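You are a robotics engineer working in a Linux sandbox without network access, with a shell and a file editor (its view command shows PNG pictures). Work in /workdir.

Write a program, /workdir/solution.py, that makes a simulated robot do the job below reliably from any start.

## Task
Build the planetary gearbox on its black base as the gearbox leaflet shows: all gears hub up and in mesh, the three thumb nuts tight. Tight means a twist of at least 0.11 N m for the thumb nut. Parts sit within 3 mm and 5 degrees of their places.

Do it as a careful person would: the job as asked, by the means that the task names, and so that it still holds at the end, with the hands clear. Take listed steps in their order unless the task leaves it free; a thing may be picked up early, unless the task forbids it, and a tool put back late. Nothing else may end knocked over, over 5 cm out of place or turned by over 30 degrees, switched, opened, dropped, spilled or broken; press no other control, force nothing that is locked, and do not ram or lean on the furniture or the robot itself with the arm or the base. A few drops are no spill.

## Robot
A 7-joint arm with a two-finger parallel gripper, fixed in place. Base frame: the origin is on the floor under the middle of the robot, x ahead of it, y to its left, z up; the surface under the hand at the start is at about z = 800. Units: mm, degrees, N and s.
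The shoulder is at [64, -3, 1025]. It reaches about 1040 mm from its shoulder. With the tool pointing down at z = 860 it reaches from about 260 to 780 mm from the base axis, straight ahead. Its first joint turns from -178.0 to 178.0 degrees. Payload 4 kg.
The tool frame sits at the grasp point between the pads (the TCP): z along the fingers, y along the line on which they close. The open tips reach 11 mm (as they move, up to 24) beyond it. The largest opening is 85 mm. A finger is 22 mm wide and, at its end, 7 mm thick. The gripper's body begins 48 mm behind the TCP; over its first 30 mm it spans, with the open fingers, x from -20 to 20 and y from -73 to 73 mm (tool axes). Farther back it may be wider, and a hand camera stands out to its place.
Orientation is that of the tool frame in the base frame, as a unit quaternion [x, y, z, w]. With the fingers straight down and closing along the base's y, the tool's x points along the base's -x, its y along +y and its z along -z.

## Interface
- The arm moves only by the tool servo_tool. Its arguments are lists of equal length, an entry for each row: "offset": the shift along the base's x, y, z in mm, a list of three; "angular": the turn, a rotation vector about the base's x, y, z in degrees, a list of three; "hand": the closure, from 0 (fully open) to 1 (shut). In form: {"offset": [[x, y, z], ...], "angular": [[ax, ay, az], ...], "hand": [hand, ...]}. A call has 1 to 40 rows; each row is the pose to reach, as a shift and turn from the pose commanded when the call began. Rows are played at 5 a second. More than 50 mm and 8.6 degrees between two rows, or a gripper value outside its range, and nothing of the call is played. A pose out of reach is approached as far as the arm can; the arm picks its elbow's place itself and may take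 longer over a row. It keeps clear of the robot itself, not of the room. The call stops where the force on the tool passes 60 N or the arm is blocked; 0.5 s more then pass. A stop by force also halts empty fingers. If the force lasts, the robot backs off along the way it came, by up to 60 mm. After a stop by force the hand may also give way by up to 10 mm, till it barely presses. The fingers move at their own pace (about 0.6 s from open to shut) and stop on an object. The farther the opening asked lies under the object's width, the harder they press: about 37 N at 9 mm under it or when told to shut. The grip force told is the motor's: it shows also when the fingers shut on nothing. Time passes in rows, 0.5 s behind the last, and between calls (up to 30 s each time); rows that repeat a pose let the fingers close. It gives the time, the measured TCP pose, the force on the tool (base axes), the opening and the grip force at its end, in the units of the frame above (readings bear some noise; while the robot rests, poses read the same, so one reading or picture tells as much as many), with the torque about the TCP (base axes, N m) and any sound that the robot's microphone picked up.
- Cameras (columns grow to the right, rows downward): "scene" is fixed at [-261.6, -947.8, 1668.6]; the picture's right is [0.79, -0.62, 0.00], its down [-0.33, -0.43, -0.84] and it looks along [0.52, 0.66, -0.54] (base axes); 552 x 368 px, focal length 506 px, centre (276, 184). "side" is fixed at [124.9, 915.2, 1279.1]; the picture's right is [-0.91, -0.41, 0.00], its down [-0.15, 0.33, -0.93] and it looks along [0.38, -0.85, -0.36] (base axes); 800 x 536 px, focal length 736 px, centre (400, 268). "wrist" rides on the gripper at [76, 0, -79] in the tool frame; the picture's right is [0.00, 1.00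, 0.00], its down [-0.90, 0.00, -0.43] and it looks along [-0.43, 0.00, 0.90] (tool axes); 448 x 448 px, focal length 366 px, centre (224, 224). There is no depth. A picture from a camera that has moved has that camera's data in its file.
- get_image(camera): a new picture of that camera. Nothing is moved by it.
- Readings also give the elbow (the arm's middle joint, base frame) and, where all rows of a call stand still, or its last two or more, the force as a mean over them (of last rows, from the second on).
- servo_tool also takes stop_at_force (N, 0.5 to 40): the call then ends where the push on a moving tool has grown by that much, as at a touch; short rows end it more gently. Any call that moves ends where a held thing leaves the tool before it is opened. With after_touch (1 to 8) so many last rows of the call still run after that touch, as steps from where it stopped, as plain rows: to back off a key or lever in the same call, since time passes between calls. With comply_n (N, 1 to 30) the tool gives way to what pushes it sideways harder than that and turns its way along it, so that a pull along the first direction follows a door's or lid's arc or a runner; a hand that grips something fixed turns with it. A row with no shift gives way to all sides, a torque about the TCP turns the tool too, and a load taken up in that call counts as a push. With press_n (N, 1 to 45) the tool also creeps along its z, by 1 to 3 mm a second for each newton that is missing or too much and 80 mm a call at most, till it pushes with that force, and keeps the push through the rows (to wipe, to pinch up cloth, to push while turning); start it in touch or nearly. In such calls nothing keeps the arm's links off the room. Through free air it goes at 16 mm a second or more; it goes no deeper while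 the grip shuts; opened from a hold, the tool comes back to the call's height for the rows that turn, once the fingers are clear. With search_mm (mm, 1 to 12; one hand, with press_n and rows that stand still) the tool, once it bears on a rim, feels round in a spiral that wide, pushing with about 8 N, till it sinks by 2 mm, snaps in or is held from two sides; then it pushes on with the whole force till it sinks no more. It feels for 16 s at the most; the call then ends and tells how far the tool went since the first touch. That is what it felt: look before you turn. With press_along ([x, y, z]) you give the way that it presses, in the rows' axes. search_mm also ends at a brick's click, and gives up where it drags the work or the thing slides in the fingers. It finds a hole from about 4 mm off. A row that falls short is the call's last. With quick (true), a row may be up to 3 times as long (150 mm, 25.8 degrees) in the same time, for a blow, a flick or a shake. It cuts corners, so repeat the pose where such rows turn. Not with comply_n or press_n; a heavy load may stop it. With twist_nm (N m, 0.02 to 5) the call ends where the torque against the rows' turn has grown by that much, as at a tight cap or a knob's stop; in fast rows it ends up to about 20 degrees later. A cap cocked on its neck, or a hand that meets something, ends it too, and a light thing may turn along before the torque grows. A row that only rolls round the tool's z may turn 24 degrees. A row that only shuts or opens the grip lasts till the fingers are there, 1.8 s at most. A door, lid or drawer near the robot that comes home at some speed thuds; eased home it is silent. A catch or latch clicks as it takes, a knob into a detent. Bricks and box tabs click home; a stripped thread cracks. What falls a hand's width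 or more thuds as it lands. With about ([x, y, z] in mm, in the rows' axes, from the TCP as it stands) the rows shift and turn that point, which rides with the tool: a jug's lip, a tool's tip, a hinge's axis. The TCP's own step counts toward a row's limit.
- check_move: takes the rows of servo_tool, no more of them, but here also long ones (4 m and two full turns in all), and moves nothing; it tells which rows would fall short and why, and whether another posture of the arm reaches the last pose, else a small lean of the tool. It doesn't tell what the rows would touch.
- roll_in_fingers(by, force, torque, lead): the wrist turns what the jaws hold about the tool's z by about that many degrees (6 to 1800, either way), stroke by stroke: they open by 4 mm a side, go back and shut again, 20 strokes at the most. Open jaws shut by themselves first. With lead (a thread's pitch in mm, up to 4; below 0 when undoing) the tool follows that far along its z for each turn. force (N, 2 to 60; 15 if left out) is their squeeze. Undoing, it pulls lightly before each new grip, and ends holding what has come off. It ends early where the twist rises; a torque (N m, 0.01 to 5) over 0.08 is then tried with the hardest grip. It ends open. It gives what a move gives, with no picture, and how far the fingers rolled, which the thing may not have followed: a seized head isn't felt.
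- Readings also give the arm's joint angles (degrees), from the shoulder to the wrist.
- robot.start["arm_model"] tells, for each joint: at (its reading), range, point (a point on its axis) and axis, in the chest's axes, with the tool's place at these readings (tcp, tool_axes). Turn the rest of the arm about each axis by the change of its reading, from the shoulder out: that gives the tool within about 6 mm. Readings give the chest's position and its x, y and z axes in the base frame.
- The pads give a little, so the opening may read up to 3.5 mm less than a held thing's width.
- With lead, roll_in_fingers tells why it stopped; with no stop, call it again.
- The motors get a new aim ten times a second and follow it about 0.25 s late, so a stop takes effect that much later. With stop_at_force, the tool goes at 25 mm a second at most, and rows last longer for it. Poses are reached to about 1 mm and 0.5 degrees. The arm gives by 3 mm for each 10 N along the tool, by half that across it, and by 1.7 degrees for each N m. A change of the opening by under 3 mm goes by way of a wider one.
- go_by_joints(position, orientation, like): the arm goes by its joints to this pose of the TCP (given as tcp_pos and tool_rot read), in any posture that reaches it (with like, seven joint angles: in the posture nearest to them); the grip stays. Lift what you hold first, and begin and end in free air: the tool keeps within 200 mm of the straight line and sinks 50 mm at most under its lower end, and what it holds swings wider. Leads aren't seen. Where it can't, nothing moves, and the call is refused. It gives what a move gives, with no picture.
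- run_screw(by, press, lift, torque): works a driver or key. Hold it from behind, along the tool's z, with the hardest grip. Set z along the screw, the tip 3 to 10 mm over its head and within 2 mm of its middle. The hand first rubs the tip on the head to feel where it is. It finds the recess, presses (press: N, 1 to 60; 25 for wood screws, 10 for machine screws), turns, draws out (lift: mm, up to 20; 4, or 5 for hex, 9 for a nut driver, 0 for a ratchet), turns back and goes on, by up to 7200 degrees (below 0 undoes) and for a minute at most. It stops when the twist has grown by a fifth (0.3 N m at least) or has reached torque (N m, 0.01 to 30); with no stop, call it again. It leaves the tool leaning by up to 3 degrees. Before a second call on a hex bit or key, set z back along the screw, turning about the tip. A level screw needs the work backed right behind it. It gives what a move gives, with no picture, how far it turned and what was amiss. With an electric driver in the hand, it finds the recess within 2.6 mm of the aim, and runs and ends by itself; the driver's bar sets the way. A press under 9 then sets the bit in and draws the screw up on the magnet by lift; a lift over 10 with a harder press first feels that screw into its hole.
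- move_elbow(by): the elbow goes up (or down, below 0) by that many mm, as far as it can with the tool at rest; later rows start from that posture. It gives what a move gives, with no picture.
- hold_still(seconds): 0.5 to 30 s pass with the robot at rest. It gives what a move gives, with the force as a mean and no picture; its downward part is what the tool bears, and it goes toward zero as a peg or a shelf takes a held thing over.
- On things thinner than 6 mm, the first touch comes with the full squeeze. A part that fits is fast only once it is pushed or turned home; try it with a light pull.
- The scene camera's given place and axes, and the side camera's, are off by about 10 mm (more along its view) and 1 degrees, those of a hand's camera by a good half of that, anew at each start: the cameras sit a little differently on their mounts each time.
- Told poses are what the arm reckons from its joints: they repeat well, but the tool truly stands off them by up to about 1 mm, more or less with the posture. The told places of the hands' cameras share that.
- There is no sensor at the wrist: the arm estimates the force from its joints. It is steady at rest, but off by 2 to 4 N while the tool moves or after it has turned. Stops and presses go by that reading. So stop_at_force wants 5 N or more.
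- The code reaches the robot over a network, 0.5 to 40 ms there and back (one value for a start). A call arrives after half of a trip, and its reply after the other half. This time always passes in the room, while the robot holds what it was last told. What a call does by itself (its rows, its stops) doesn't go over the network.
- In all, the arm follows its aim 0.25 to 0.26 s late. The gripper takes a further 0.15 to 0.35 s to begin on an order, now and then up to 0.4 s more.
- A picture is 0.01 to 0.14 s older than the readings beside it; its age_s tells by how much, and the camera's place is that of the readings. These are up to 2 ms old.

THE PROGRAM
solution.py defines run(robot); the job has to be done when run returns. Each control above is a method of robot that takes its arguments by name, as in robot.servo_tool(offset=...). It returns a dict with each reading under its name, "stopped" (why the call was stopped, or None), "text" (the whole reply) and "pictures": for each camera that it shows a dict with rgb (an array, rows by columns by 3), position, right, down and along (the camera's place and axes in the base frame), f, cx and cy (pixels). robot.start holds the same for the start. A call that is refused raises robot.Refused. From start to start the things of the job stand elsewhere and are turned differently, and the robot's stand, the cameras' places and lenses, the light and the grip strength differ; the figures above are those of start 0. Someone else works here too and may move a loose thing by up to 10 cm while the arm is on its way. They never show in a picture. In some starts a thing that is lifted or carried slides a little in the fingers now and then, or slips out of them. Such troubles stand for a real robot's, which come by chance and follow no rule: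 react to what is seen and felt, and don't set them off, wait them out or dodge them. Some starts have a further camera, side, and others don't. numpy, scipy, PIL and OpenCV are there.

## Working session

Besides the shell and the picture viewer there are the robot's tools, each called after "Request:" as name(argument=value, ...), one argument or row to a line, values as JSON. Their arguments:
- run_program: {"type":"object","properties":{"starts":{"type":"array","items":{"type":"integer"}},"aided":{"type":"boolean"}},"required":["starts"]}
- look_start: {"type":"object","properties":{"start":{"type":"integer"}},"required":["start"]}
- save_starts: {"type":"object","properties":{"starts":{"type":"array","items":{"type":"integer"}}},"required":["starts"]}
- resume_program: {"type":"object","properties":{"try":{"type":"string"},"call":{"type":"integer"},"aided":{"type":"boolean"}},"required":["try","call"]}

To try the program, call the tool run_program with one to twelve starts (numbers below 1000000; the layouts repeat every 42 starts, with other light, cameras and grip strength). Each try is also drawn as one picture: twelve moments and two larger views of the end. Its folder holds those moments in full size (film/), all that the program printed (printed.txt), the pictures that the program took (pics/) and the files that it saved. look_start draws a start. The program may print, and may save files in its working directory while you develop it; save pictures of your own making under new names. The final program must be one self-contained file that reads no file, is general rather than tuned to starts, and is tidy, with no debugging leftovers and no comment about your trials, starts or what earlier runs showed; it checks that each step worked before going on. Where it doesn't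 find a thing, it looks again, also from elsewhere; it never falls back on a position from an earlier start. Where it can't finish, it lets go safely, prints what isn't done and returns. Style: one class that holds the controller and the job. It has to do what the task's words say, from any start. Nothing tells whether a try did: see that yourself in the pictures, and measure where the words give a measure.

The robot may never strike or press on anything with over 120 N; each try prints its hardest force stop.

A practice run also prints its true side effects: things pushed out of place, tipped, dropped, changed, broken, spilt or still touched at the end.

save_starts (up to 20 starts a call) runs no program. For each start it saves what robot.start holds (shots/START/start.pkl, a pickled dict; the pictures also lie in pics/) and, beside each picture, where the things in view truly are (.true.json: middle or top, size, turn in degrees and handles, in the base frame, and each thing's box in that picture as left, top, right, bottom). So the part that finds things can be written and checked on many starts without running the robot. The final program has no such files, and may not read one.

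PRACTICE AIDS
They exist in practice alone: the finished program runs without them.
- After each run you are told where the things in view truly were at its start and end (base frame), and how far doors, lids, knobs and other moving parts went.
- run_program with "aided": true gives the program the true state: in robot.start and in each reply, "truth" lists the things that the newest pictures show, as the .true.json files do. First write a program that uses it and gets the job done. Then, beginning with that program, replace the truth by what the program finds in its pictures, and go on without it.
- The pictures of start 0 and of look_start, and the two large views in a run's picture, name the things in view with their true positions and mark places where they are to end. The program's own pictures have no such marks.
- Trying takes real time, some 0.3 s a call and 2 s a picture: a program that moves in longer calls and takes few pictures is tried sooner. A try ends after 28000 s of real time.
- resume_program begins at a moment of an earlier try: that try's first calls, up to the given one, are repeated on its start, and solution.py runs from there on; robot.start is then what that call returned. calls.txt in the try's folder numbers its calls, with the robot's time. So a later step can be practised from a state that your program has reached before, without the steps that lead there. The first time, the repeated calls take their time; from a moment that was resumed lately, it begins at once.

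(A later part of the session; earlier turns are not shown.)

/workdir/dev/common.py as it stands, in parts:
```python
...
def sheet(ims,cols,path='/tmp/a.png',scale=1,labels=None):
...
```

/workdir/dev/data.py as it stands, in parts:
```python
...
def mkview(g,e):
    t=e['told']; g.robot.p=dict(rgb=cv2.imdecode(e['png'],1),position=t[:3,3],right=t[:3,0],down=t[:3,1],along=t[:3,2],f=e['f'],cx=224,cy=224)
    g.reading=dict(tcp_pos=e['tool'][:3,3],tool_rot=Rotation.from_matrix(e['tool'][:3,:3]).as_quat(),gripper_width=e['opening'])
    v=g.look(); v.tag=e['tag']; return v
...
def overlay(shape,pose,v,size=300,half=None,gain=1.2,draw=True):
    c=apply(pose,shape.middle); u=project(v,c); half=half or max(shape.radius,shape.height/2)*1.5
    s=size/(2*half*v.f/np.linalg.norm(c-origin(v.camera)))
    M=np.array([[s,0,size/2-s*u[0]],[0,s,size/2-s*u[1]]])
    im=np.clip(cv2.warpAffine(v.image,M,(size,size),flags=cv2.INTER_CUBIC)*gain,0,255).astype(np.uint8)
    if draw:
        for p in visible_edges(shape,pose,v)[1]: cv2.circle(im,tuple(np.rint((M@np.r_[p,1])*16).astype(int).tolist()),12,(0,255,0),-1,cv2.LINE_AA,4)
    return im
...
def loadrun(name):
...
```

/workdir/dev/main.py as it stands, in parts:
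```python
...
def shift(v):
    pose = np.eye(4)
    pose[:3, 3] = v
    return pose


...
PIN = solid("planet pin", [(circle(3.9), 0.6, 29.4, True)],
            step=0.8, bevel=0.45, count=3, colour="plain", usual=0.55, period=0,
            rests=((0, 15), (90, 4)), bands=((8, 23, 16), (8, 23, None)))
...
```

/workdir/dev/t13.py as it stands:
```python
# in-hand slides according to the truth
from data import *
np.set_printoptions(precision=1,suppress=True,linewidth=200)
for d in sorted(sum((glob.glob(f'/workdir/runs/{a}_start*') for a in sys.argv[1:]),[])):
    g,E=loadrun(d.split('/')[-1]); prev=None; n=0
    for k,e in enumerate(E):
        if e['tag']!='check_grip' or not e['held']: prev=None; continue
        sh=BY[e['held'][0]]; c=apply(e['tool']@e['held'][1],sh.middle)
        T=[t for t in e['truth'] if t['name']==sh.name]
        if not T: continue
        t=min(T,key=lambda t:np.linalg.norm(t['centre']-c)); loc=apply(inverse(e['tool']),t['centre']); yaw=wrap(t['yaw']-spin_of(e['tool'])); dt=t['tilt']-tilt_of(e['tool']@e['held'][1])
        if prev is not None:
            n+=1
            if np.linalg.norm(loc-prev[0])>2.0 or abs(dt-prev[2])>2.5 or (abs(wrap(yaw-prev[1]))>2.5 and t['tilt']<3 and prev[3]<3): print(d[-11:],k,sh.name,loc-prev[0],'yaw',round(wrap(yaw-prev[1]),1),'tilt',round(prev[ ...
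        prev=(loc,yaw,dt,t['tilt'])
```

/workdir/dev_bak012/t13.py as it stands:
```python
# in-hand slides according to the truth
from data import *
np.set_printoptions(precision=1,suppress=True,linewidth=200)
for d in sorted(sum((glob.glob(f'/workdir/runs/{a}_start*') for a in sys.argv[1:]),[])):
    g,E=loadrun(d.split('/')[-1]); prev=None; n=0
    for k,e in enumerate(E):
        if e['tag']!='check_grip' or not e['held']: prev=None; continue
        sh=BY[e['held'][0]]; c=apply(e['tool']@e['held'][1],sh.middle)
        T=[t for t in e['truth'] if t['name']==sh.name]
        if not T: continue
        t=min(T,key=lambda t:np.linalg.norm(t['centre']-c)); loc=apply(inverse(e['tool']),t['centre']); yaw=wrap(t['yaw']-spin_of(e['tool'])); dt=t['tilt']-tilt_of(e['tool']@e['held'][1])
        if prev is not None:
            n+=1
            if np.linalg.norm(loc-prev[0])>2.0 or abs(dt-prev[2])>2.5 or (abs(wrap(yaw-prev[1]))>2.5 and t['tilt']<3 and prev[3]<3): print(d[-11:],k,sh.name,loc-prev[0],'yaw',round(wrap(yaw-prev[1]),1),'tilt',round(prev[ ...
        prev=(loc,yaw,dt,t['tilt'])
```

```bash
cd /workdir/dev; cat p4_bench.py
```

```text
# ---------------------------------------------------------------- the bench
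# A map has one cell for each mm of the base's frame, rows along x and columns along y.

MAP_CORNER, MAP_SIZE = np.array([-330, -660]), (800, 1320)
MAP_X, MAP_Y = (cells + corner for cells, corner in zip(np.ogrid[:MAP_SIZE[0], :MAP_SIZE[1]], MAP_CORNER))
PLATE_AREA = (MAP_X > PLATE_FRONT - 1) & (MAP_X < PLATE_BACK + 1) & (np.abs(MAP_Y) < PLATE_SIDE + 1)


def map_cells(base, points):
    cells = np.rint(apply(inverse(base), points)[..., :2]).astype(int) - MAP_CORNER
    return tuple(np.moveaxis(np.clip(cells, 0, np.array(MAP_SIZE) - 1), -1, 0))


def map_points(base, rows, columns, height):
    return apply(base, np.stack(np.broadcast_arrays(rows + MAP_CORNER[0], columns + MAP_CORNER[1],
                                                    height - base[2, 3]), axis=-1))


def grown(heights, margin):
    return cv2.dilate(heights, cv2.getStructuringElement(cv2.MORPH_ELLIPSE, (2 * margin + 1,) * 2))


def behind_plate(eye, base, points):
    local, eye = apply(inverse(base), points), apply(inverse(base), eye)
    hidden = np.zeros(local.shape[:-1], bool)
    for level in (0, -PLATE_THICKNESS):
        x, y, _ = np.moveaxis(local + (eye - local) * (level - local[..., 2:]) / (eye[2] - local[..., 2:]), -1, 0)
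        hidden |= (x > PLATE_FRONT - 2) & (x < PLATE_BACK + 2) & (np.abs(y) < PLATE_SIDE + 2)
    return hidden & (local[..., 2] < -PLATE_THICKNESS)


def in_sight(view, base, points):
    """Which points the view shows, hidden by neither a finger nor the base's plate."""
    return unhidden(view, points) & ~behind_plate(origin(view.camera), base, points)


def mosaic(base, views, layers, height, favour_overhead=4):
    """A map of the mean of the views' layers, as they lie on a level plane."""
    points = map_points(base, *(np.mgrid[:MAP_SIZE[0]:2, :MAP_SIZE[1]:2] + 0.5), height)
    total, weights = 0, 1e-30
    for view, layer in zip(views, layers):
        weight = in_sight(view, base, points) * unit(origin(view.camera) - points)[..., 2] ** favour_overhead
        total = total + np.atleast_3d(sample(layer, project(view, points))) * weight[..., None]
        weights = weights + weight[..., None]
    return cv2.resize((total / weights).astype(np.float32), MAP_SIZE[::-1])


def specks(image):
    """Contrast of all that is small in every direction; long edges and plain surfaces have none."""
    grey = cv2.pyrDown(np.sqrt(image.mean(axis=2, dtype=np.float32) + 8))
    ends = np.rint(14 * towards(np.arange(0, 180, 10.0))[:, :2]).astype(int)
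    lines = [cv2.line(np.zeros((29, 29), np.uint8), (14 - end).tolist(), (14 + end).tolist(), 1) for end in ends]
    without_dark = np.min([cv2.morphologyEx(grey, cv2.MORPH_CLOSE, line) for line in lines], axis=0)
    without_bright = np.max([cv2.morphologyEx(grey, cv2.MORPH_OPEN, line) for line in lines], axis=0)
    return cv2.pyrUp(np.clip(without_dark - without_bright - 0.15, 0, 1.5))


def colour_mask(view, colour):
    """Where a picture has the colour; plain steel is told by its contrast alone."""
    red, green, blue = np.moveaxis(view.image.astype(np.float32), -1, 0)
    if colour == "red":
        return red > 1.9 * green + 10
    if colour == "blue":
        return (blue > 1.7 * red + 10) & (green > 0.3 * blue + 0.6 * red)
    if colour == "brass":
        return brassiness(view.image) > 0.33
    return specks(view.image)


def raised_points(views):
    """Points of printed or textured things, from features that neighbouring views share."""
    sift = cv2.SIFT_create(700, contrastThreshold=0.02)
    features = [sift.detectAndCompute(v.image.mean(axis=2).astype(np.uint8), v.clear.astype(np.uint8)) for v in views]
    points = [np.zeros((0, 3))]
    for (a, (keys_a, codes_a)), (b, (keys_b, codes_b)) in itertools.combinations(zip(views, features), 2):
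        if min(len(keys_a), len(keys_b)) < 5 or not 60 < np.linalg.norm(origin(a.camera) - origin(b.camera)) < 260:
            continue
        matches = cv2.BFMatcher(cv2.NORM_L2, True).match(codes_a, codes_b)
        pixels = np.array([(keys_a[m.queryIdx].pt, keys_b[m.trainIdx].pt) for m in matches])
        found = cv2.triangulatePoints(inverse(a.camera)[:3], inverse(b.camera)[:3],
                                      ((pixels[:, 0] - a.centre) / a.f).T, ((pixels[:, 1] - b.centre) / b.f).T)
        found = (found[:3] / found[3]).T
        points.append(found[np.linalg.norm(project(a, found) - pixels[:, 0], axis=1) < 1.2])
    return np.concatenate(points)


def find_leaflet(base, views):
    """Pose of the leaning leaflet's middle, or None: a plane through its print, then its outline."""
    points = apply(inverse(base), raised_points(views)) + PLATE_HEIGHT * Z
    points = points[(points[:, 2] > 8) & (points[:, 2] < 270) & (points[:, 0] > PLATE_BACK + 20)]
    if len(points) < 10:
        return None
    votes = []
    for skew in np.arange(-25, 25, 0.5):
        feet = points @ towards(skew) - points[:, 2] / np.tan(np.radians(LEAFLET_LEAN))
        counts = (np.abs(feet - feet[:, None]) < 2.5).sum(axis=1)
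        votes.append((counts.max(), skew, feet[counts.argmax()]))
    _, skew, foot = max(votes)
    pose = base @ turn(Z * skew) @ shift([foot, 0, -PLATE_HEIGHT]) @ turn(-Y * LEAFLET_LEAN)
    poses = [pose @ shift([LEAFLET_LENGTH / 2 + 5, y, -2]) for y in range(-360, 361, 2)]
    pose = max(poses, key=lambda p: match_scores(LEAFLET, p, views[-7:], most=120)[0])
    pose, score = refine(LEAFLET, pose, views, slack=(5, 5, 2, 0.5, 0.5, 1))
    return pose if score > 0.75 else None


def boxes_round(mask, smallest):
    """The mask's larger patches, each filled out to the rectangle round it."""
    mask = cv2.morphologyEx(mask.astype(np.uint8), cv2.MORPH_OPEN, np.ones((5, 5)))
    boxes = np.zeros(MAP_SIZE, np.uint8)
    for outline in cv2.findContours(mask, cv2.RETR_EXTERNAL, cv2.CHAIN_APPROX_SIMPLE)[0]:
        if cv2.contourArea(outline) > smallest:
            cv2.fillConvexPoly(boxes, np.rint(cv2.boxPoints(cv2.minAreaRect(outline))).astype(np.int32), 1)
    return boxes > 0


def chart_bench(base, views):
    """Map of the heights of all but the loose parts, and of where on the bench a part can lie."""
    bench = base[2, 3] - PLATE_HEIGHT
    leaflet_pose = find_leaflet(base, views)
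    if leaflet_pose is None:
        return None
    leaflet = np.zeros(MAP_SIZE, np.float32)
    face = apply(leaflet_pose, LEAFLET.skin)
    leaflet[map_cells(base, face)] = np.maximum(face[:, 2] - bench, RACK + 2)
    leaflet = grown(leaflet, 3)
    low, high = (mosaic(base, views, [v.image for v in views], bench + level, 30) for level in (BOARD, RACK))
    light = low.mean(axis=2)
    bright = light > 0.72 * np.median(light[light > 1])
    front = np.argmax(bright.sum(axis=1) > 0.6 * np.maximum((light > 1).sum(axis=1), 500))
    top = (light > 1) & (leaflet == 0)
    top[:front + 4] = False
    blue_low, blue_high = ((m[..., 2] - m[..., 0]) / (m[..., 2] + m[..., 0] + 1) for m in (low, high))
    bare = np.median(blue_low[top & bright])
    limit = (bare + np.median(blue_low[top & bright & (blue_low > bare + 0.05)])) / 2
    boards = boxes_round(top & bright & (blue_low > limit), 9000)
    rack = boxes_round(ndimage.binary_erosion(boards, iterations=7) & (blue_high < limit)
                       & (high.mean(axis=2) > np.median(light[boards])), 1500)
    bins = boxes_round((low[..., 2] > 2.2 * low[..., 1] + 15) & (leaflet == 0), 700)

    uncharted = (MAP_X > 300) | (MAP_Y < -540) | (MAP_Y > 580)
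    patches = [(boards, BOARD), (rack, RACK), (bins, 80), (PLATE_AREA, PLATE_HEIGHT), (uncharted, 100),
               (np.hypot(MAP_X, MAP_Y) < 4.5, PLATE_HEIGHT + SHAFT_TOP)]
    patches += [(np.hypot(MAP_X - post[0], MAP_Y - post[1]) < radius, PLATE_HEIGHT + height)
                for post in ARM_HOLES for radius, height in ((6.5, SHOULDER), (3.5, STUD_TOP))]
    heights = leaflet
    for mask, height in patches:
        heights[mask] = np.maximum(heights[mask], height)
    return heights + np.float32(bench), top & (grown(heights, 3) <= RACK)


def likely_places(base, views, shape, allowed, floors):
    """Points, best first, where the pictures show something of the shape's colour and size."""
    heights = floors + (20 if shape is RING else 7)
    evidence = mosaic(base, views, [colour_mask(view, shape.colour) for view in views], heights[::2, ::2])
    spread = shape.radius * (0.8 if shape is RING or shape is PIN else 0.45)
    evidence = cv2.GaussianBlur(evidence * allowed, (0, 0), spread)
    peaks = (evidence == cv2.dilate(evidence, np.ones((15, 15)))) & (evidence > (0.04 if shape is PIN else 0.12))
    rows, columns = np.nonzero(peaks)
    order = np.argsort(-evidence[rows, columns])[:45 if shape is PIN else 16]
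    return map_points(base, rows[order], columns[order], heights[rows, columns][order])


def best_pose(shape, views, point, floors, reach, rests):
    """The best matching pose near a point, among these ways of resting on these floors."""
    step = np.linalg.norm(origin(views[0].camera) - point) / views[0].f * 1.2
    offsets = np.concatenate([level_grid(reach, step) + (floor - floors[0]) * Z for floor in floors])
    trials = []
    for tilt, height in rests:
        ranked = []
        for attitude in attitudes(shape, tilt):
            pose = placed(attitude, shape.middle, np.r_[point[:2], floors[0] + height])
            scores = match_scores(shape, pose, views[:3], offsets, 160)
            ranked.append((scores.max(), shift(offsets[scores.argmax()]) @ pose))
        trials += sorted(ranked, key=lambda trial: -trial[0])[:3]
    slack = (9, 9, 0.5, 1, 1, 20) if shape is PIN else (9, 9, 2, 9, 9, 20)
    best = max((refine(shape, pose, views, slack) for _, pose in trials), key=lambda fit: fit[1])
    return max(best, refine(shape, best[0], views, slack, spans=(6, 5, 4, 3, 2, 1.5)), key=lambda fit: fit[1])


# ---------------------------------------------------------------- ways to hold a part

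def middle_of(part):
    return apply(part.pose, part.shape.middle)


def touches(part, point, margin):
    """Whether, seen from above, the point lies on the part or within the margin of it."""
    return np.linalg.norm((apply(part.pose, part.shape.skin) - point)[:, :2], axis=1).min() < margin + 2


def holds(part, band, pitches):
    """Tool poses in the part's frame that close across its axis, each with its pitch and a penalty."""
    width, height, lowest = band
    tip, fingers = finger_reach(width - 2), finger_points(width + 2)
    uphill = bearing(part.pose[2, :3])
    for pitch in pitches:
        sine, cosine = np.sin(np.radians(pitch)), np.cos(np.radians(pitch))
        if lowest is None:
            places = [(0, 6), (0, 3)] + [(side * aside, depth) for side in (-1, 1)
                                         for aside, depth in ((3, 4), (6, 3.5), (8.6, 2.2))]
        elif abs(pitch) <= 30:
            aside = np.clip(pitch / 4, -5, 5)
            places = [(aside, (height - lowest - (11 - abs(aside)) * abs(sine)) / cosine)]
        else:
            continue
        for aside, depth in places:
            hold = placed(turn(Y * pitch) @ turn(X * 180), [aside, 0, tip - depth], height * Z)
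            if not filled(part.shape, apply(hold, fingers)).any():
                penalty = abs(aside) + 3 * max(0, 4 - depth) + 5 * (lowest is None)
                yield from ((turn(Z * (uphill + spin)) @ hold, pitch, penalty) for spin in range(0, 360, 15))


def set_down_attitudes(hold, tilt):
    """Turns of a part that leave it at this tilt with the fingers closing level."""
    tips = [turn(hold[:3, 1] * angle) for angle in {tilt, -tilt}]
    return [turn(Z * heading) @ tip for heading in range(0, 360, 20) for tip in tips]


def held_pose(shape, grip, view):
    """The held part's pose and score; it may have sunk or spun between the pads if it then matches clearly better."""
    fits = []
    for sunk, spin in itertools.product((0, 2, 3, 4, 5, 6.5, 8), range(-15, 15, 5) if shape.period else [0]):
        pose, score = refine(shape, shift(-sunk * Z) @ view.tool @ grip @ turn(Z * spin), [view],
                             slack=(0.3, 0.3, 0.05, 0.1, 0.3, 3), axes=view.tool[:3, :3], spans=(3, 2, 1.5))
        fits.append((score - 0.3 * (sunk > 0) - 0.01 * sunk - 0.1 * (spin != 0), pose, score))
    return max(fits, key=lambda fit: fit[0])[1:]


def centred(grip):
    """A part's pose in the tool frame once the pads have closed on it."""
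    axis = axis_of(grip)
    return placed(swing(axis, unit(axis * [1, 0, 1])) @ grip, 12 * Z, apply(grip, 12 * Z) * [1, 0, 1])
```

```bash
cd /workdir/runs; for d in 013_start*; do echo "== $d: $(cat $d/printed.txt | tail -2 | tr '\n' ' ' | cut -c1-200)"; grep -E "^@.*(False|SURVEY|PLAN_MOVE|FOLLOW|EMPTY)" $d/log.txt | cut -c1-150; echo "search: $(grep -c search_mm $d/log.txt) ; stopped other: $(grep -E '^   #' $d/log.txt | grep -v TOUCH | grep -cE 'blocked|passed|limit')"; done
```

```text
== 013_start46:  fitted 1 real 308 cpu 47 MB 262 
@70 v32 SURVEY 
@77 v34 PLAN_MOVE [457.17 229.73 843.32] tilt 170.0 spin 24.4 part [457.91 230.06 801.35] tilt 0.0 spin 20.0
search: 0 ; stopped other: 0
== 013_start48: The gearbox is built and its three thumb nuts are tight. fitted 12 real 2671 cpu 123 MB 289 
@71 v32 SURVEY 
@143 v48 PICK False planet pin [662.03 158.76 831.06] pitch 0.00 roll -6.87 gap 11 w 18.80 0.10
@143 v48 EMPTY_HAND None
@151 v51 INSPECT False planet pin [661.18 158.82 830.58] tilt 1.64 score 0.50 was 0.65
@204 v66 PLAN_MOVE [ 590.91 -208.92  847.59] tilt 160.0 spin -26.1 part [ 593.58 -210.23  807.81] tilt 0.0 spin -20.0
@259 v79 INSPECT False planet gear [752.72 113.79 811.04] tilt 1.05 score 0.42 was 0.98
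@301 v99 SURVEY 
@332 v108 PLAN_MOVE [ 592.27 -209.92  846.84] tilt 170.0 spin -13.3 part [ 593.58 -210.23  807.81] tilt 0.0 spin -20.0
@380 v120 PLAN_MOVE [ 618.06 -222.12  881.64] tilt 160.0 spin -28.2 part [ 623.64 -225.11  808.26] tilt 0.0 spin 20.0
@469 v140 ROLL_NUT (830.0, False)
@470 v140 ROLL_NUT (900.0, False)
@489 v145 PICK False thumb nut [ 496.44 -178.45  806.14] pitch 0.00 roll 2.61 gap 11 w 0.00 31.00
@530 v165 SURVEY 
@530 v165 EMPTY_HAND None
@554 v170 ROLL_NUT (850.0, False)
@555 v170 ROLL_NUT (890.0, False)
@568 v173 PLAN_MOVE [ 592.75 -209.74  837.54] tilt 170.0 spin -30.6 part [ 593.58 -210.23  807.66] tilt 0.0 spin -20.0
@606 v181 ROLL_NUT (850.0, False)
@607 v181 ROLL_NUT (890.0, False)
search: 0 ; stopped other: 0
== 013_start49: The gearbox is built and its three thumb nuts are tight. fitted 12 real 2492 cpu 83 MB 287 
@68 v32 SURVEY 
@239 v74 PICK False planet gear [409.03 253.56 809.93] pitch 0.00 roll -3.78 gap 11 w 26.90 0.10
@239 v74 EMPTY_HAND None
@246 v77 INSPECT False planet gear [412.86 250.02 807.55] tilt 36.23 score 0.02 was 1.27
@288 v97 SURVEY 
@382 v121 ROLL_NUT (850.0, False)
@383 v121 ROLL_NUT (890.0, False)
@415 v127 ROLL_NUT (870.0, False)
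@416 v127 ROLL_NUT (900.0, False)
@431 v131 PLAN_MOVE [ 565.   -159.66  839.92] tilt 180.0 spin -102.4 part [ 562.19 -172.35  819.58] tilt 90.0 spin -4.9
@454 v137 PLAN_MOVE [ 567.64 -180.1   835.04] tilt 140.0 spin -75.4 part [ 563.77 -165.22  811.39] tilt 0.0 spin 40.0
@496 v145 ROLL_NUT (870.0, False)
@497 v145 ROLL_NUT (900.0, False)
search: 0 ; stopped other: 0
== 013_start52: The gearbox is built and its three thumb nuts are tight. fitted 12 real 2800 cpu 83 MB 284 
@68 v32 SURVEY 
@126 v46 PLAN_MOVE [ 508.32 -275.78  850.47] tilt 170.0 spin -39.6 part [ 507.7  -275.26  808.5 ] tilt 0.0 spin -20.0
@342 v99 START_THREAD False
@383 v119 SURVEY 
@383 v119 EMPTY_HAND None
@408 v124 ROLL_NUT (860.0, False)
@409 v124 ROLL_NUT (900.0, False)
@421 v127 PLAN_MOVE [ 502.18 -311.67  836.27] tilt 150.0 spin -82.1 part [ 502.67 -315.26  822.8 ] tilt 180.0 spin -84.3
@433 v129 SET_DOWN False
@474 v149 SURVEY 
@474 v149 EMPTY_HAND None
@483 v151 PLAN_MOVE [ 499.05 -315.31  836.27] tilt 150.0 spin 0.8 part [ 502.67 -315.26  822.8 ] tilt 180.0 spin 1.5
@508 v156 PLAN_MOVE [ 494.18 -328.6   835.46] tilt 150.0 spin -122.5 part [ 498.75 -321.42  820.59] tilt 90.0 spin 175.0
@535 v162 PLAN_MOVE [ 498.61 -330.08  834.66] tilt 140.0 spin -105.3 part [ 502.67 -315.26  811.01] tilt 0.0 spin 20.0
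@580 v170 ROLL_NUT (880.0, False)
@581 v170 ROLL_NUT (900.0, False)
@596 v174 PLAN_MOVE [ 508.5  -307.14  839.25] tilt 160.0 spin 54.3 part [ 498.41 -321.19  819.2 ] tilt 90.0 spin 40.0
@619 v180 PLAN_MOVE [ 515.66 -307.03  834.66] tilt 140.0 spin 32.4 part [ 502.67 -315.26  811.01] tilt 0.0 spin 160.0
@659 v188 ROLL_NUT (880.0, False)
@660 v188 ROLL_NUT (900.0, False)
search: 0 ; stopped other: 0
== 013_start53: The gearbox is built and its three thumb nuts are tight. fitted 12 real 2586 cpu 69 MB 264 
@71 v33 SURVEY 
@141 v49 PICK False planet pin [391.92 343.62 831.67] pitch 0.00 roll 7.22 gap 11 w 18.80 0.00
@141 v49 EMPTY_HAND None
@151 v52 PLAN_MOVE (None, None) (log error) 'NoneType' object has no attribute 'hold'
@151 v52 EMPTY_HAND None
@157 v55 INSPECT False planet pin [297.2  442.99 813.29] tilt 89.28 score 0.34 was 0.70
@194 v64 PLAN_MOVE [634.94  48.84 845.58] tilt 180.0 spin 14.6 part [634.94  48.84 808.11] tilt 0.0 spin -120.0
@384 v112 ROLL_NUT (850.0, False)
@385 v112 ROLL_NUT (900.0, False)
@402 v116 PLAN_MOVE [644.18  51.16 837.94] tilt 170.0 spin 14.1 part [634.94  48.84 808.46] tilt 0.0 spin -0.0
@445 v124 ROLL_NUT (870.0, False)
@446 v124 ROLL_NUT (720.0, False)
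@458 v127 PLAN_MOVE [636.22  43.28 839.8 ] tilt 180.0 spin -77.1 part [633.31  55.95 819.46] tilt 90.0 spin -120.0
@482 v133 PLAN_MOVE [640.6   60.29 835.73] tilt 150.0 spin 63.7 part [634.94  48.84 809.61] tilt 0.0 spin -40.0
@526 v141 ROLL_NUT (870.0, False)
@527 v141 ROLL_NUT (900.0, False)
search: 0 ; stopped other: 0
== 013_start55: The gearbox is built and its three thumb nuts are tight. fitted 12 real 2677 cpu 62 MB 262 
@68 v32 SURVEY 
@177 v59 PLAN_MOVE [ 564.35 -280.19  847.95] tilt 170.0 spin -21.7 part [ 563.1  -279.7   808.92] tilt 0.0 spin 180.0
@252 v78 PLAN_MOVE [ 564.35 -280.17  847.95] tilt 170.0 spin -20.6 part [ 563.1  -279.7   808.92] tilt 0.0 spin -20.0
@362 v105 ROLL_NUT (850.0, False)
@363 v105 ROLL_NUT (900.0, False)
@392 v111 ROLL_NUT (870.0, False)
@393 v111 ROLL_NUT (900.0, False)
@408 v115 PLAN_MOVE [ 560.65 -223.55  839.28] tilt 170.0 spin -105.6 part [ 565.07 -207.66  819.77] tilt 90.0 spin 88.9
@430 v121 PLAN_MOVE [ 575.34 -211.02  836.03] tilt 150.0 spin 16.7 part [ 563.11 -214.7   809.92] tilt 0.0 spin -60.0
@475 v129 ROLL_NUT (870.0, False)
@476 v129 ROLL_NUT (900.0, False)
search: 1 ; stopped other: 0
== 013_start59: The gearbox is built and its three thumb nuts are tight. fitted 12 real 2574 cpu 95 MB 287 
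@69 v32 SURVEY 
@154 v52 PLAN_MOVE [422.14 284.33 838.5 ] tilt 170.0 spin 33.0 part [423.27 285.06 799.5 ] tilt 0.0 spin 0.0
@209 v66 INSERT False
@251 v86 SURVEY 
@251 v86 EMPTY_HAND None
@259 v89 PLAN_MOVE [422.31 284.12 839.03] tilt 170.0 spin 44.5 part [423.27 285.06 800.  ] tilt 0.0 spin -120.0
@388 v123 INSERT False
@429 v143 SURVEY 
@429 v143 EMPTY_HAND None
@475 v154 ROLL_NUT (850.0, False)
@476 v154 ROLL_NUT (900.0, False)
@504 v160 ROLL_NUT (870.0, False)
@505 v160 ROLL_NUT (900.0, False)
@535 v166 ROLL_NUT (870.0, False)
@536 v166 ROLL_NUT (900.0, False)
search: 0 ; stopped other: 0
== 013_start62:  fitted 4 real 377 cpu 44 MB 263 
@70 v32 SURVEY 
search: 0 ; stopped other: 0
== 013_start68: The gearbox is built and its three thumb nuts are tight. fitted 12 real 2738 cpu 100 MB 288 
@68 v32 SURVEY 
@150 v53 INSPECT False sun gear [407.41   8.47 811.98] tilt 124.71 score 0.03 was 1.07
@191 v73 SURVEY 
@334 v111 INSERT False
@376 v131 SURVEY 
@376 v131 EMPTY_HAND None
@428 v142 ROLL_NUT (850.0, False)
@429 v142 ROLL_NUT (890.0, False)
@457 v148 ROLL_NUT (870.0, False)
@458 v148 ROLL_NUT (900.0, False)
@469 v151 PLAN_MOVE [ 550.89 -316.94  835.5 ] tilt 170.0 spin -35.7 part [ 547.13 -314.24  822.2 ] tilt 180.0 spin 8.5
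@490 v156 PLAN_MOVE [ 538.3  -327.36  834.86] tilt 150.0 spin -123.9 part [ 543.06 -320.29  819.99] tilt 90.0 spin -167.9
@518 v162 PLAN_MOVE [ 547.7  -326.99  834.86] tilt 150.0 spin -87.4 part [ 547.13 -314.24  808.75] tilt 0.0 spin 40.0
@562 v170 ROLL_NUT (860.0, False)
@563 v170 ROLL_NUT (900.0, False)
search: 0 ; stopped other: 0
```

```bash
cd /workdir/runs; for d in 013_start*; do echo "== $d: $(grep -E '^@.*(ROLL_NUT|TIGHTEN)' $d/log.txt | awk '{$1="";$2="";print}' | tr -d '\n' | sed 's/ROLL_NUT//g; s/  */ /g')"; done; cd ../dev; export OMP_NUM_THREADS=1 OPENBLAS_NUM_THREADS=1; python3 t13.py 013 | tail -40
```

```text
== 013_start46: 
== 013_start48:  (830.0, False) (900.0, False) (297.0, True) (0.0, True) TIGHTEN True (850.0, False) (890.0, False) (270.0, True) (2.0, True) TIGHTEN True (850.0, False) (890.0, False) (270.0, True) (2.0, True) TIGHTEN True
== 013_start49:  (850.0, False) (890.0, False) (255.0, True) (1.0, True) TIGHTEN True (870.0, False) (900.0, False) (244.0, True) (1.0, True) TIGHTEN True (870.0, False) (900.0, False) (245.0, True) (13.0, True) TIGHTEN True
== 013_start52:  (860.0, False) (900.0, False) (245.0, True) (2.0, True) TIGHTEN True (880.0, False) (900.0, False) (219.0, True) (2.0, True) TIGHTEN True (880.0, False) (900.0, False) (235.0, True) (2.0, True) TIGHTEN True
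== 013_start53:  (850.0, False) (900.0, False) (270.0, True) (2.0, True) TIGHTEN True (870.0, False) (720.0, False) (424.0, True) (2.0, True) TIGHTEN True (870.0, False) (900.0, False) (244.0, True) (2.0, True) TIGHTEN True
== 013_start55:  (850.0, False) (900.0, False) (270.0, True) (2.0, True) TIGHTEN True (870.0, False) (900.0, False) (245.0, True) (2.0, True) TIGHTEN True (870.0, False) (900.0, False) (245.0, True) (1.0, True) TIGHTEN True
== 013_start59:  (850.0, False) (900.0, False) (270.0, True) (1.0, True) TIGHTEN True (870.0, False) (900.0, False) (245.0, True) (31.0, True) TIGHTEN True (870.0, False) (900.0, False) (245.0, True) (2.0, True) TIGHTEN True
== 013_start62: 
== 013_start68:  (850.0, False) (890.0, False) (271.0, True) (2.0, True) TIGHTEN True (870.0, False) (900.0, False) (245.0, True) (22.0, True) TIGHTEN True (860.0, False) (900.0, False) (245.0, True) (1.0, True) TIGHTEN True
013_start48 74 planet gear [-0.3  0.3  0.1] yaw 18.5 tilt 0 0
013_start48 111 planet gear [-0.3  0.4 -0.8] yaw 16.0 tilt 1 1
013_start48 128 ring gear [-0.6 -0.3  4.1] yaw 0.6 tilt 0 0
013_start55 37 planet pin [ 0.1 -0.3 -0.6] yaw -25.0 tilt 0 0
013_start55 74 planet gear [-0.3 -0.7 -0.1] yaw -16.9 tilt 1 1
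013_start55 93 ring gear [ 0.5 -0.1  4. ] yaw -0.9 tilt 0 0
013_start55 111 thumb nut [-1.2  0.4  3.3] yaw -0.7 tilt 2 0
013_start68 85 planet gear [-1.8  1.2  0.1] yaw 0.6 tilt 1 1
013_start68 142 thumb nut [0.6 1.1 3.4] yaw 2.0 tilt 1 0
```

```bash
cd /workdir/runs; grep -E "^@|^      " 013_start53/log.txt | awk '/^@/{n=substr($1,2)+0} n<=196' | cut -c1-140; echo; grep -E "^@|^      " 013_start48/log.txt | awk '/^@/{n=substr($1,2)+0} n<=196' | grep -vE "CHECK|LOWER|INSERT|FIT" | cut -c1-140
```

```text
@30 v13 FIND_BASE [500.23 225.34 865.76] tilt 0.0 spin 45.1 [-4.41  3.09 -4.08] [ 0.01  0.07 -0.16]
@71 v33 SURVEY 
      ring gear [420. 116. 834.] t0 s1.07 
      bearing bridge [744. -69. 816.] t0 s1.09 
      thumb nut [ 600. -105.  807.] t10 s1.12 
      thumb nut [565. 306. 806.] t3 s1.03 
      thumb nut [720. 132. 807.] t14 s0.70 
      sun gear [275. 492. 815.] t32 s0.82 
      planet gear [288. 379. 818.] t1 s1.13 
      planet gear [316. 223. 809.] t0 s1.10 
      planet gear [344. 459. 809.] t2 s0.95 
      planet pin [382. 213. 814.] t0 s1.47 
      planet pin [425. 393. 815.] t0 s1.27 
      planet pin [392. 343. 833.] t0 s0.78 
      planet pin [573. 406. 816.] t2 s0.73 
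      planet pin [516. 339. 815.] t1 s0.73 
      planet pin [297. 442. 814.] t91 s0.70 
      planet pin [744. -70. 825.] t1 s0.63 
      planet pin [553. 431. 816.] t1 s0.55 
      planet pin [385. 743. 804.] t90 s0.52
@77 v35 INSPECT True planet pin [381.76 213.31 814.75] tilt 0.23 score 1.43 was 1.43
@85 v37 CHECK_GRIP planet pin [0.09 0.   0.  ] [-0.   -0.01 -0.04] 0.61
@86 v37 PICK True planet pin [381.52 212.92 814.75] pitch 0.00 roll 130.72 gap 11 w 8.00 32.00
@90 v38 CHECK_GRIP planet pin [-0.29  0.   -0.01] [0.   0.1  0.22] 1.08
@92 v38 LOWER -0.01
@92 v38 INSERT True
@95 v39 CONFIRM True planet pin 0.92
@95 v39 FIT None
@105 v41 INSPECT True planet pin [425.25 392.91 814.11] tilt 0.17 score 1.09 was 1.09
@113 v43 CHECK_GRIP planet pin [-0.23  0.   -0.  ] [ 0.    0.05 -0.04] 0.79
@114 v43 PICK True planet pin [425.2  393.11 814.11] pitch 0.00 roll -5.05 gap 11 w 8.00 31.80
@118 v44 CHECK_GRIP planet pin [-0.48  0.   -0.01] [ 0.    0.06 -0.03] 1.53
@120 v44 LOWER -0.75
@120 v44 INSERT True
@123 v45 CONFIRM True planet pin 1.42
@123 v45 FIT None
@133 v48 INSPECT True planet pin [392.38 343.73 831.68] tilt 2.45 score 0.60 was 0.60
@141 v49 PICK False planet pin [391.92 343.62 831.67] pitch 0.00 roll 7.22 gap 11 w 18.80 0.00
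@141 v49 EMPTY_HAND None
@151 v52 INSPECT True planet pin [572.64 408.66 815.98] tilt 4.38 score 0.66 was 0.66
@151 v52 PLAN_MOVE (None, None) (log error) 'NoneType' object has no attribute 'hold'
@151 v52 EMPTY_HAND None
@157 v55 INSPECT False planet pin [297.2  442.99 813.29] tilt 89.28 score 0.34 was 0.70
@169 v58 INSPECT True planet pin [516.22 339.74 815.26] tilt 0.80 score 0.96 was 0.96
@176 v60 CHECK_GRIP planet pin [0.18 0.   0.01] [-0.   -0.02 -0.09] 0.88
@177 v60 PICK True planet pin [515.83 339.67 815.27] pitch 0.00 roll 21.38 gap 11 w 8.00 32.10
@181 v61 CHECK_GRIP planet pin [-0.27  0.   -0.  ] [-0.    0.01 -0.14] 1.54
@183 v61 LOWER 0.00
@183 v61 INSERT True
@186 v62 CONFIRM True planet pin 1.39
@186 v62 FIT None
@194 v64 INSPECT True sun gear [275.15 492.61 814.5 ] tilt 28.49 score 1.40 was 1.40
@194 v64 PLAN_MOVE [634.94  48.84 845.58] tilt 180.0 spin 14.6 part [634.94  48.84 808.11] tilt 0.0 spin -120.0

@30 v12 FIND_BASE [662.69   5.06 864.96] tilt 0.0 spin 0.2 [ 0.36 -1.65 10.96] [ 0.08 -0.14 -0.06]
@71 v32 SURVEY 
      ring gear [ 737. -352.  838.] t7 s1.02 
      bearing bridge [ 548. -376.  815.] t7 s1.03 
      thumb nut [ 614. -121.  814.] t9 s1.08 
      thumb nut [796. -75. 805.] t16 s1.07 
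      thumb nut [ 495. -179.  807.] t5 s1.04 
      sun gear [542.  92. 811.] t2 s0.75 
      planet gear [703. 260. 812.] t17 s1.09 
      planet gear [753. 112. 810.] t2 s0.98 
      planet gear [599. 121. 817.] t1 s0.82 
      planet pin [610. 208. 822.] t0 s1.19 
      planet pin [566.  -7. 814.] t0 s1.04 
      planet pin [661. 158. 833.] t2 s0.83 
      planet pin [635. 165. 823.] t1 s0.62 
      planet pin [837.  72. 815.] t1 s0.54 
      planet pin [658. 284. 819.] t90 s0.51
@76 v34 INSPECT True planet pin [609.9  208.44 822.11] tilt 0.52 score 1.28 was 1.28
@85 v36 PICK True planet pin [609.93 208.43 822.11] pitch 0.00 roll 4.76 gap 11 w 8.00 38.90
@94 v38 CONFIRM True planet pin 0.89
@104 v40 INSPECT True planet pin [566.77  -6.74 814.11] tilt 0.43 score 1.29 was 1.29
@112 v42 PICK True planet pin [566.39  -6.44 814.11] pitch 0.00 roll 149.98 gap 11 w 8.00 38.40
@121 v44 CONFIRM True planet pin 1.21
@134 v47 INSPECT True planet pin [662.05 159.64 831.07] tilt 3.33 score 0.65 was 0.65
@143 v48 PICK False planet pin [662.03 158.76 831.06] pitch 0.00 roll -6.87 gap 11 w 18.80 0.10
@143 v48 EMPTY_HAND None
@151 v51 INSPECT False planet pin [661.18 158.82 830.58] tilt 1.64 score 0.50 was 0.65
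@155 v53 INSPECT True planet pin [635.65 165.35 821.84] tilt 0.65 score 1.01 was 1.01
@163 v55 PICK True planet pin [635.41 165.26 821.83] pitch 0.00 roll -2.56 gap 11 w 8.00 39.10
@172 v57 CONFIRM True planet pin 1.26
@179 v59 INSPECT True sun gear [541.8   93.52 809.08] tilt 0.29 score 1.40 was 1.40
@187 v61 PICK True sun gear [541.76  93.37 809.08] pitch 0.00 roll -6.00 gap 11 w 16.80 38.60
@196 v63 CONFIRM True sun gear 1.12
```

```bash
cd /workdir/dev; cat data.py common.py ed.py t12.py t15.py
```

```text
import sys,glob,pickle,os
from common import *
src=''.join(open(f).read() for f in sorted(glob.glob('/workdir/dev/p[0-9]_*.py')))
open('/workdir/dev/main.py','w').write(src)
from main import *
class Fake:
    def __init__(s,n): s.start=start(n%42)
    def get_image(s,camera): return {'pictures':{'wrist':s.p}}
def mkview(g,e):
    t=e['told']; g.robot.p=dict(rgb=cv2.imdecode(e['png'],1),position=t[:3,3],right=t[:3,0],down=t[:3,1],along=t[:3,2],f=e['f'],cx=224,cy=224)
    g.reading=dict(tcp_pos=e['tool'][:3,3],tool_rot=Rotation.from_matrix(e['tool'][:3,:3]).as_quat(),gripper_width=e['opening'])
    v=g.look(); v.tag=e['tag']; return v
def load(n):
    D=pickle.load(open(sorted(glob.glob(f'/workdir/runs/*_start{n}/D.pkl'))[0],'rb'))
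    g=GearboxBuilder(Fake(n)); g.base=D['base']; g.mount_error=D['err']; g.mount=D['mount']; g.bench=g.base[2,3]-PLATE_HEIGHT
    return g,[mkview(g,e) for e in D['log']],D['truth']
SETS=[0,1,2,5,11,13,15,26,29,33,40]
def overlay(shape,pose,v,size=300,half=None,gain=1.2,draw=True):
    c=apply(pose,shape.middle); u=project(v,c); half=half or max(shape.radius,shape.height/2)*1.5
    s=size/(2*half*v.f/np.linalg.norm(c-origin(v.camera)))
    M=np.array([[s,0,size/2-s*u[0]],[0,s,size/2-s*u[1]]])
    im=np.clip(cv2.warpAffine(v.image,M,(size,size),flags=cv2.INTER_CUBIC)*gain,0,255).astype(np.uint8)
    if draw:
        for p in visible_edges(shape,pose,v)[1]: cv2.circle(im,tuple(np.rint((M@np.r_[p,1])*16).astype(int).tolist()),12,(0,255,0),-1,cv2.LINE_AA,4)
    return im
BY={s.name:s for s in (PIN,SUN,PLANET,RING,BRIDGE,NUT)}
def load0():
    P=pickle.load(open('/workdir/runs/005_start0/P.pkl','rb')); g=GearboxBuilder(Fake(0)); x=np.load('/workdir/dev/x0.npy')[5:]; g.mount_error=shift(x[:3])@turn(x[3:]); V=[]
    for p in P:
        g.robot.p=p[1]; g.reading={'tcp_pos':p[2],'tool_rot':p[3],'gripper_width':p[4]}; V.append(g.look())
    return g,V
def brute(shape,c,views,tilts,reach=3):
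    G=level_grid(reach,.7); H=[]
    for t in tilts:
        for a in attitudes(shape,t):
            p=placed(a,shape.middle,np.array(c,float)); s=match_scores(shape,p,views,G,200); H.append((s.max(),shift(G[s.argmax()])@p))
    H.sort(key=lambda h:-h[0])
    return max((refine(shape,p,views) for _,p in H[:4]),key=lambda r:r[1])
def loadrun(name):
    d=sorted(glob.glob(f'/workdir/runs/{name}'))[-1]; n=int(d.split('start')[-1]); E=[]
    with open(d+'/V.pkl','rb') as f:
        while True:
            try: E.append(pickle.load(f))
            except EOFError: break
    g=GearboxBuilder(Fake(n)); e=E[-1]; g.base=e['base']; g.mount_error=e['err']; g.mount=e['mount']
    if g.base is not None: g.bench=g.base[2,3]-PLATE_HEIGHT
    return g,E
import pickle, json, glob, numpy as np
def truth(s):
    out=[]
    for f in sorted(glob.glob(f'/workdir/shots/{s}/pics/*.true.json')):
        for t in json.load(open(f))['things']:
            if not any(o['name']==t['name'] and o['centre']==t['centre'] for o in out): out.append(t)
    return out
def start(s): return pickle.load(open(f'/workdir/shots/{s}/start.pkl','rb'))
import cv2
def sheet(ims,cols,path='/tmp/a.png',scale=1,labels=None):
    ims=[np.ascontiguousarray(cv2.resize(np.ascontiguousarray(i),None,fx=scale,fy=scale,interpolation=cv2.INTER_CUBIC if scale>1 else cv2.INTER_AREA)) for i in ims]
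    h=max(i.shape[0] for i in ims); w=max(i.shape[1] for i in ims)
    out=np.zeros((h*(-(-len(ims)//cols)),w*cols,3),np.uint8)
    for k,i in enumerate(ims):
        if i.ndim==2: i=np.dstack([i]*3)
        if labels: cv2.putText(i,str(labels[k]),(3,14),0,0.45,(0,255,0),1)
        out[k//cols*h:k//cols*h+i.shape[0],k%cols*w:k%cols*w+i.shape[1]]=i
    cv2.imwrite(path,out[:,:,::-1])
class F:
    def __init__(s,p): s.p='/workdir/dev/'+p; s.t=open(s.p).read()
    def __enter__(s): return s
    def __call__(s,a,b):
        assert s.t.count(a)==1,(s.t.count(a),a); s.t=s.t.replace(a,b)
    def between(s,a,b,new):
        i=s.t.index(a); j=s.t.index(b,i+1) if b else len(s.t); s.t=s.t[:i]+new+s.t[j:]
    def __exit__(s,t,*a):
        if t is None: open(s.p,'w').write(s.t)
# offline survey of the first survey of logged runs, against the truth
from data import *
import time
np.set_printoptions(precision=1,suppress=True,linewidth=200)
CAL=pickle.load(open('/tmp/cal.pkl','rb')) if os.path.exists('/tmp/cal.pkl') else {}
def first_survey(name):
    g,E=loadrun(name); s=int(name.split('start')[1])
    k0=[k for k,e in enumerate(E) if e['tag']=='survey'][0]; k1=[k for k,e in enumerate(E) if k>k0 and e['tag']!='survey'][0]
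    g.base=E[k0]['base']
    if name.startswith('012') and s in CAL: g.base,g.mount_error=CAL[s]
    V=[mkview(g,e) for e in E[k0:k1]]; T={}
    for e in E[:k1]:
        for t in e['truth']:
            if t['name'] in BY: T[t['name'],tuple(t['centre'])]=t
    it=iter(V+[None]*9); g.look_at=lambda *a,**k: next(it); g.open_in_the_clear=lambda o:None
    g.survey(); return g,E,V,list(T.values())
if __name__=='__main__':
  for name in sys.argv[1:]:
    t0=time.time(); g,E,V,T=first_survey(name); o=[]
    for p in g.loose:
        d=min([(np.linalg.norm((middle_of(p)-t['centre'])[:2]),k) for k,t in enumerate(T) if t['name']==p.shape.name],default=(99,0))
        ok=d[0]<(17 if p.shape is BRIDGE else 5)
        if ok: T.pop(d[1])
        o.append(f"{p.shape.name[:3]}{p.shape.name[-3:]} {p.score:.2f}"+('' if ok else f' FALSE{apply(inverse(g.base),middle_of(p))}'))
    print(name,round(time.time()-t0),' '.join(o),'MISSING',[(t['name'],t['centre']) for t in T])
# planner and travel on an ideal arm, with made-up lying parts
from t12 import *
import collections
def world(name):
    p=f'/tmp/w_{name}.pkl'
    if not os.path.exists(p):
        g,E,V,T=first_survey(name); pickle.dump((g.base,g.ground,g.bench_top,g.floors,[(q.shape.name,q.pose,q.score) for q in g.loose]),open(p,'wb'))
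    g=GearboxBuilder(Fake(int(name.split('start')[1]))); g.base,g.ground,g.bench_top,g.floors,L=pickle.load(open(p,'rb')); g.bench=g.base[2,3]-PLATE_HEIGHT
    g.loose=[SimpleNamespace(shape=BY[n],pose=q,score=s) for n,q,s in L]; g.chart_obstacles(); g.reading=dict(g.reading)
    def put(pose,*a,**k):
        q=g.posture(pose); g.aim=pose
        if q is not None: g.reading['joint angles']=q
        return True
    g.glide=g.swing_to=put; put(shift(LOOKOUT)@g.attitude(LOOKOUT)); return g
if __name__=='__main__':
  rng=np.random.default_rng(1); R=collections.defaultdict(list)
  for name in sys.argv[1:]:
    g=world(name); L=list(g.loose)
    for host in [p for p in L if p.shape.radius<20 and p.score>.8]:
        sh,tilt,h=[(PIN,90,4),(PIN,90,4),(NUT,90,11),(NUT,180,7.3),(PLANET,180,10),(PLANET,90,13),(SUN,125,12),(NUT,47,10)][rng.integers(8)]
        c=middle_of(host); c[2]=g.floors[map_cells(g.base,c+level_grid(14,2))].max()+h
        part=SimpleNamespace(shape=sh,pose=placed(turn(Z*rng.uniform(0,360))@turn(X*tilt),sh.middle,c),score=1); steps=''; t0=time.time()
        g.loose=[p for p in L if p is not host]+[part]
        for k in range(6):
            g.chart_obstacles(without=part); grasp,target=g.plan_move(part)
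            if grasp is None: steps+='X'; print(name,sh.name,tilt,apply(inverse(g.base),middle_of(part))); break
            g.reading['gripper_width']=grasp.width+grasp.gap; g.held=None
            if not g.travel(part.pose@grasp.hold@shift(-APPROACH*Z)): steps+='a'
            g.glide(shift(30*Z)@part.pose@grasp.hold); g.held=SimpleNamespace(shape=sh,grip=inverse(grasp.hold))
            if not g.travel(shift(20*Z)@target@grasp.hold): steps+='b'
            g.held=None; g.glide(target@grasp.hold@shift(-APPROACH*Z))
            if not g.travel(shift(LOOKOUT)@g.attitude(LOOKOUT)): steps+='c'
            part.pose=target; steps+=str(round(tilt_of(target)/90))
            if tilt_of(target)<1: break
        R[sh.name,tilt].append(f'{steps}({time.time()-t0:.0f})')
  for k,v in R.items(): print(k,' '.join(v))
```

```bash
cd /workdir/runs; for d in 012_* 013_*; do grep -E "^@.*INSPECT" $d/log.txt | sed -E 's/.*INSPECT (True|False) ([a-z]+ [a-z]+) .*tilt ([0-9.]+) score ([-0-9.]+).*/\2 \4 \3/' | awk -v d=$d '$3<0.9 && $3>0.3 {printf "%s %s %s t%d; ", d,$2=="gear"?$1:$2,$3,$4}'; done; echo
```

```text
012_start1 pin 0.47 t90; 012_start1 pin 0.39 t1; 012_start1 pin 0.86 t89; 012_start1 pin 0.76 t89; 012_start11 pin 0.51 t2; 012_start11 pin 0.55 t90; 012_start11 pin 0.53 t90; 012_start11 pin 0.49 t89; 012_start11 pin 0.71 t1; 012_start11 pin 0.64 t1; 012_start11 pin 0.87 t1; 012_start11 pin 0.88 t1; 012_start11 pin 0.63 t0; 012_start11 pin 0.68 t0; 012_start11 pin 0.55 t1; 012_start11 pin 0.42 t89; 012_start11 pin 0.44 t1; 012_start11 pin 0.49 t90; 012_start11 pin 0.52 t89; 012_start11 pin 0.46 t1; 012_start11 pin 0.36 t1; 012_start11 pin 0.43 t1; 012_start11 pin 0.52 t89; 012_start11 pin 0.42 t90; 012_start11 pin 0.55 t89; 012_start11 pin 0.54 t0; 012_start11 pin 0.34 t89; 012_start11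 pin 0.49 t0; 012_start11 pin 0.36 t90; 012_start11 pin 0.57 t88; 012_start11 pin 0.47 t90; 012_start11 pin 0.54 t89; 012_start11 pin 0.85 t2; 012_start11 pin 0.85 t1; 012_start11 pin 0.76 t2; 012_start11 pin 0.65 t1; 012_start11 pin 0.61 t1; 012_start11 pin 0.64 t1; 012_start11 pin 0.47 t1; 012_start11 pin 0.37 t88; 012_start11 pin 0.63 t2; 012_start11 pin 0.50 t2; 012_start2 pin 0.38 t89; 012_start2 nut 0.86 t49; 012_start26 nut 0.86 t87; 012_start26 nut 0.78 t89; 012_start26 nut 0.54 t20; 012_start26 nut 0.73 t91; 012_start26 nut 0.73 t90; 012_start26 nut 0.87 t88; 012_start26 nut 0.37 t155; 012_start26 nut 0.33 t2; 012_start3 pin 0.54 t1; 012_start3 planet 0.47 t0; 012_start41 nut 0.87 t45; 013_start48 pin 0.65 t3; 013_start48 pin 0.50 t1; 013_start48 planet 0.42 t1; 013_start49 nut 0.71 t89; 013_start49 nut 0.83 t89; 013_start52 nut 0.81 t89; 013_start52 nut 0.79 t89; 013_start52 nut 0.83 t89; 013_start53 pin 0.60 t2; 013_start53 pin 0.66 t4; 013_start53 pin 0.34 t89; 013_start53 nut 0.79 t6; 013_start53 nut 0.85 t91; 013_start53 nut 0.81 t89; 013_start55 nut 0.75 t88; 013_start55 nut 0.78 t88; 013_start68 nut 0.77 t88; 
```

```bash
cd /workdir/dev; export OMP_NUM_THREADS=1 OPENBLAS_NUM_THREADS=1; cat > /tmp/v.py <<'E'
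from data import *
ims=[]
for name,ks,c in (('013_start53',(46,47,48,49),[392.38,343.73,831.68]),('013_start48',(45,46,47,48),[662.05,159.64,831.07]),('013_start53',(50,51,52,56),[572.64,408.66,815.98])):
    g,E=loadrun(name)
    for k in ks:
        v=mkview(g,E[k]); ims.append(overlay(PIN,shift(np.array(c if k!=56 else [516.2,339.7,815.2])-15*Z),v,half=50))
sheet(ims,4)
E
PYTHONPATH=. python3 /tmp/v.py
```

```text
Traceback (most recent call last):
  File "/tmp/v.py", line 1, in <module>
    from data import *
  File "/workdir/dev/data.py", line 2, in <module>
    from common import *
  File "/workdir/dev/common.py", line 9, in <module>
    import cv2
ModuleNotFoundError: No module named 'cv2'
```

View /tmp/a.png

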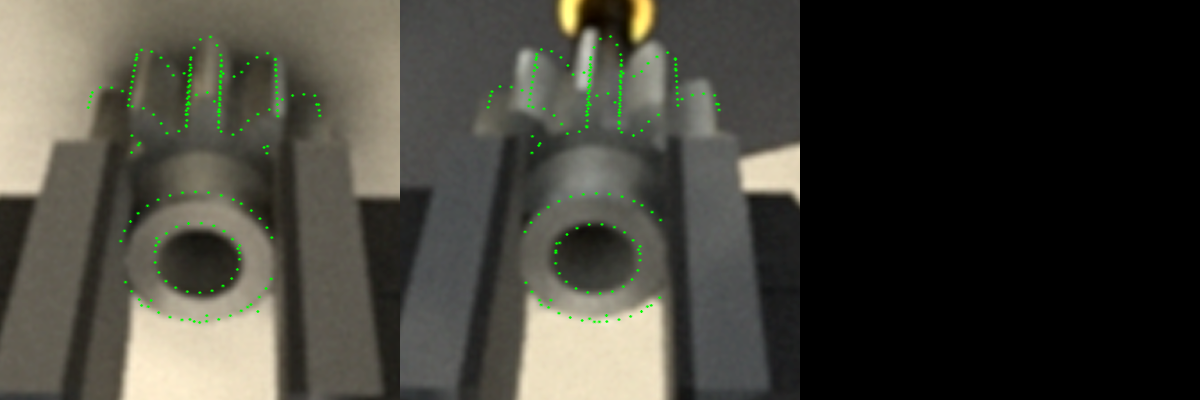

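```bash
cd /workdir/dev; export OMP_NUM_THREADS=1 OPENBLAS_NUM_THREADS=1; cp /tmp/v.py v.py; python3 v.py
```

```text
(no output)
```

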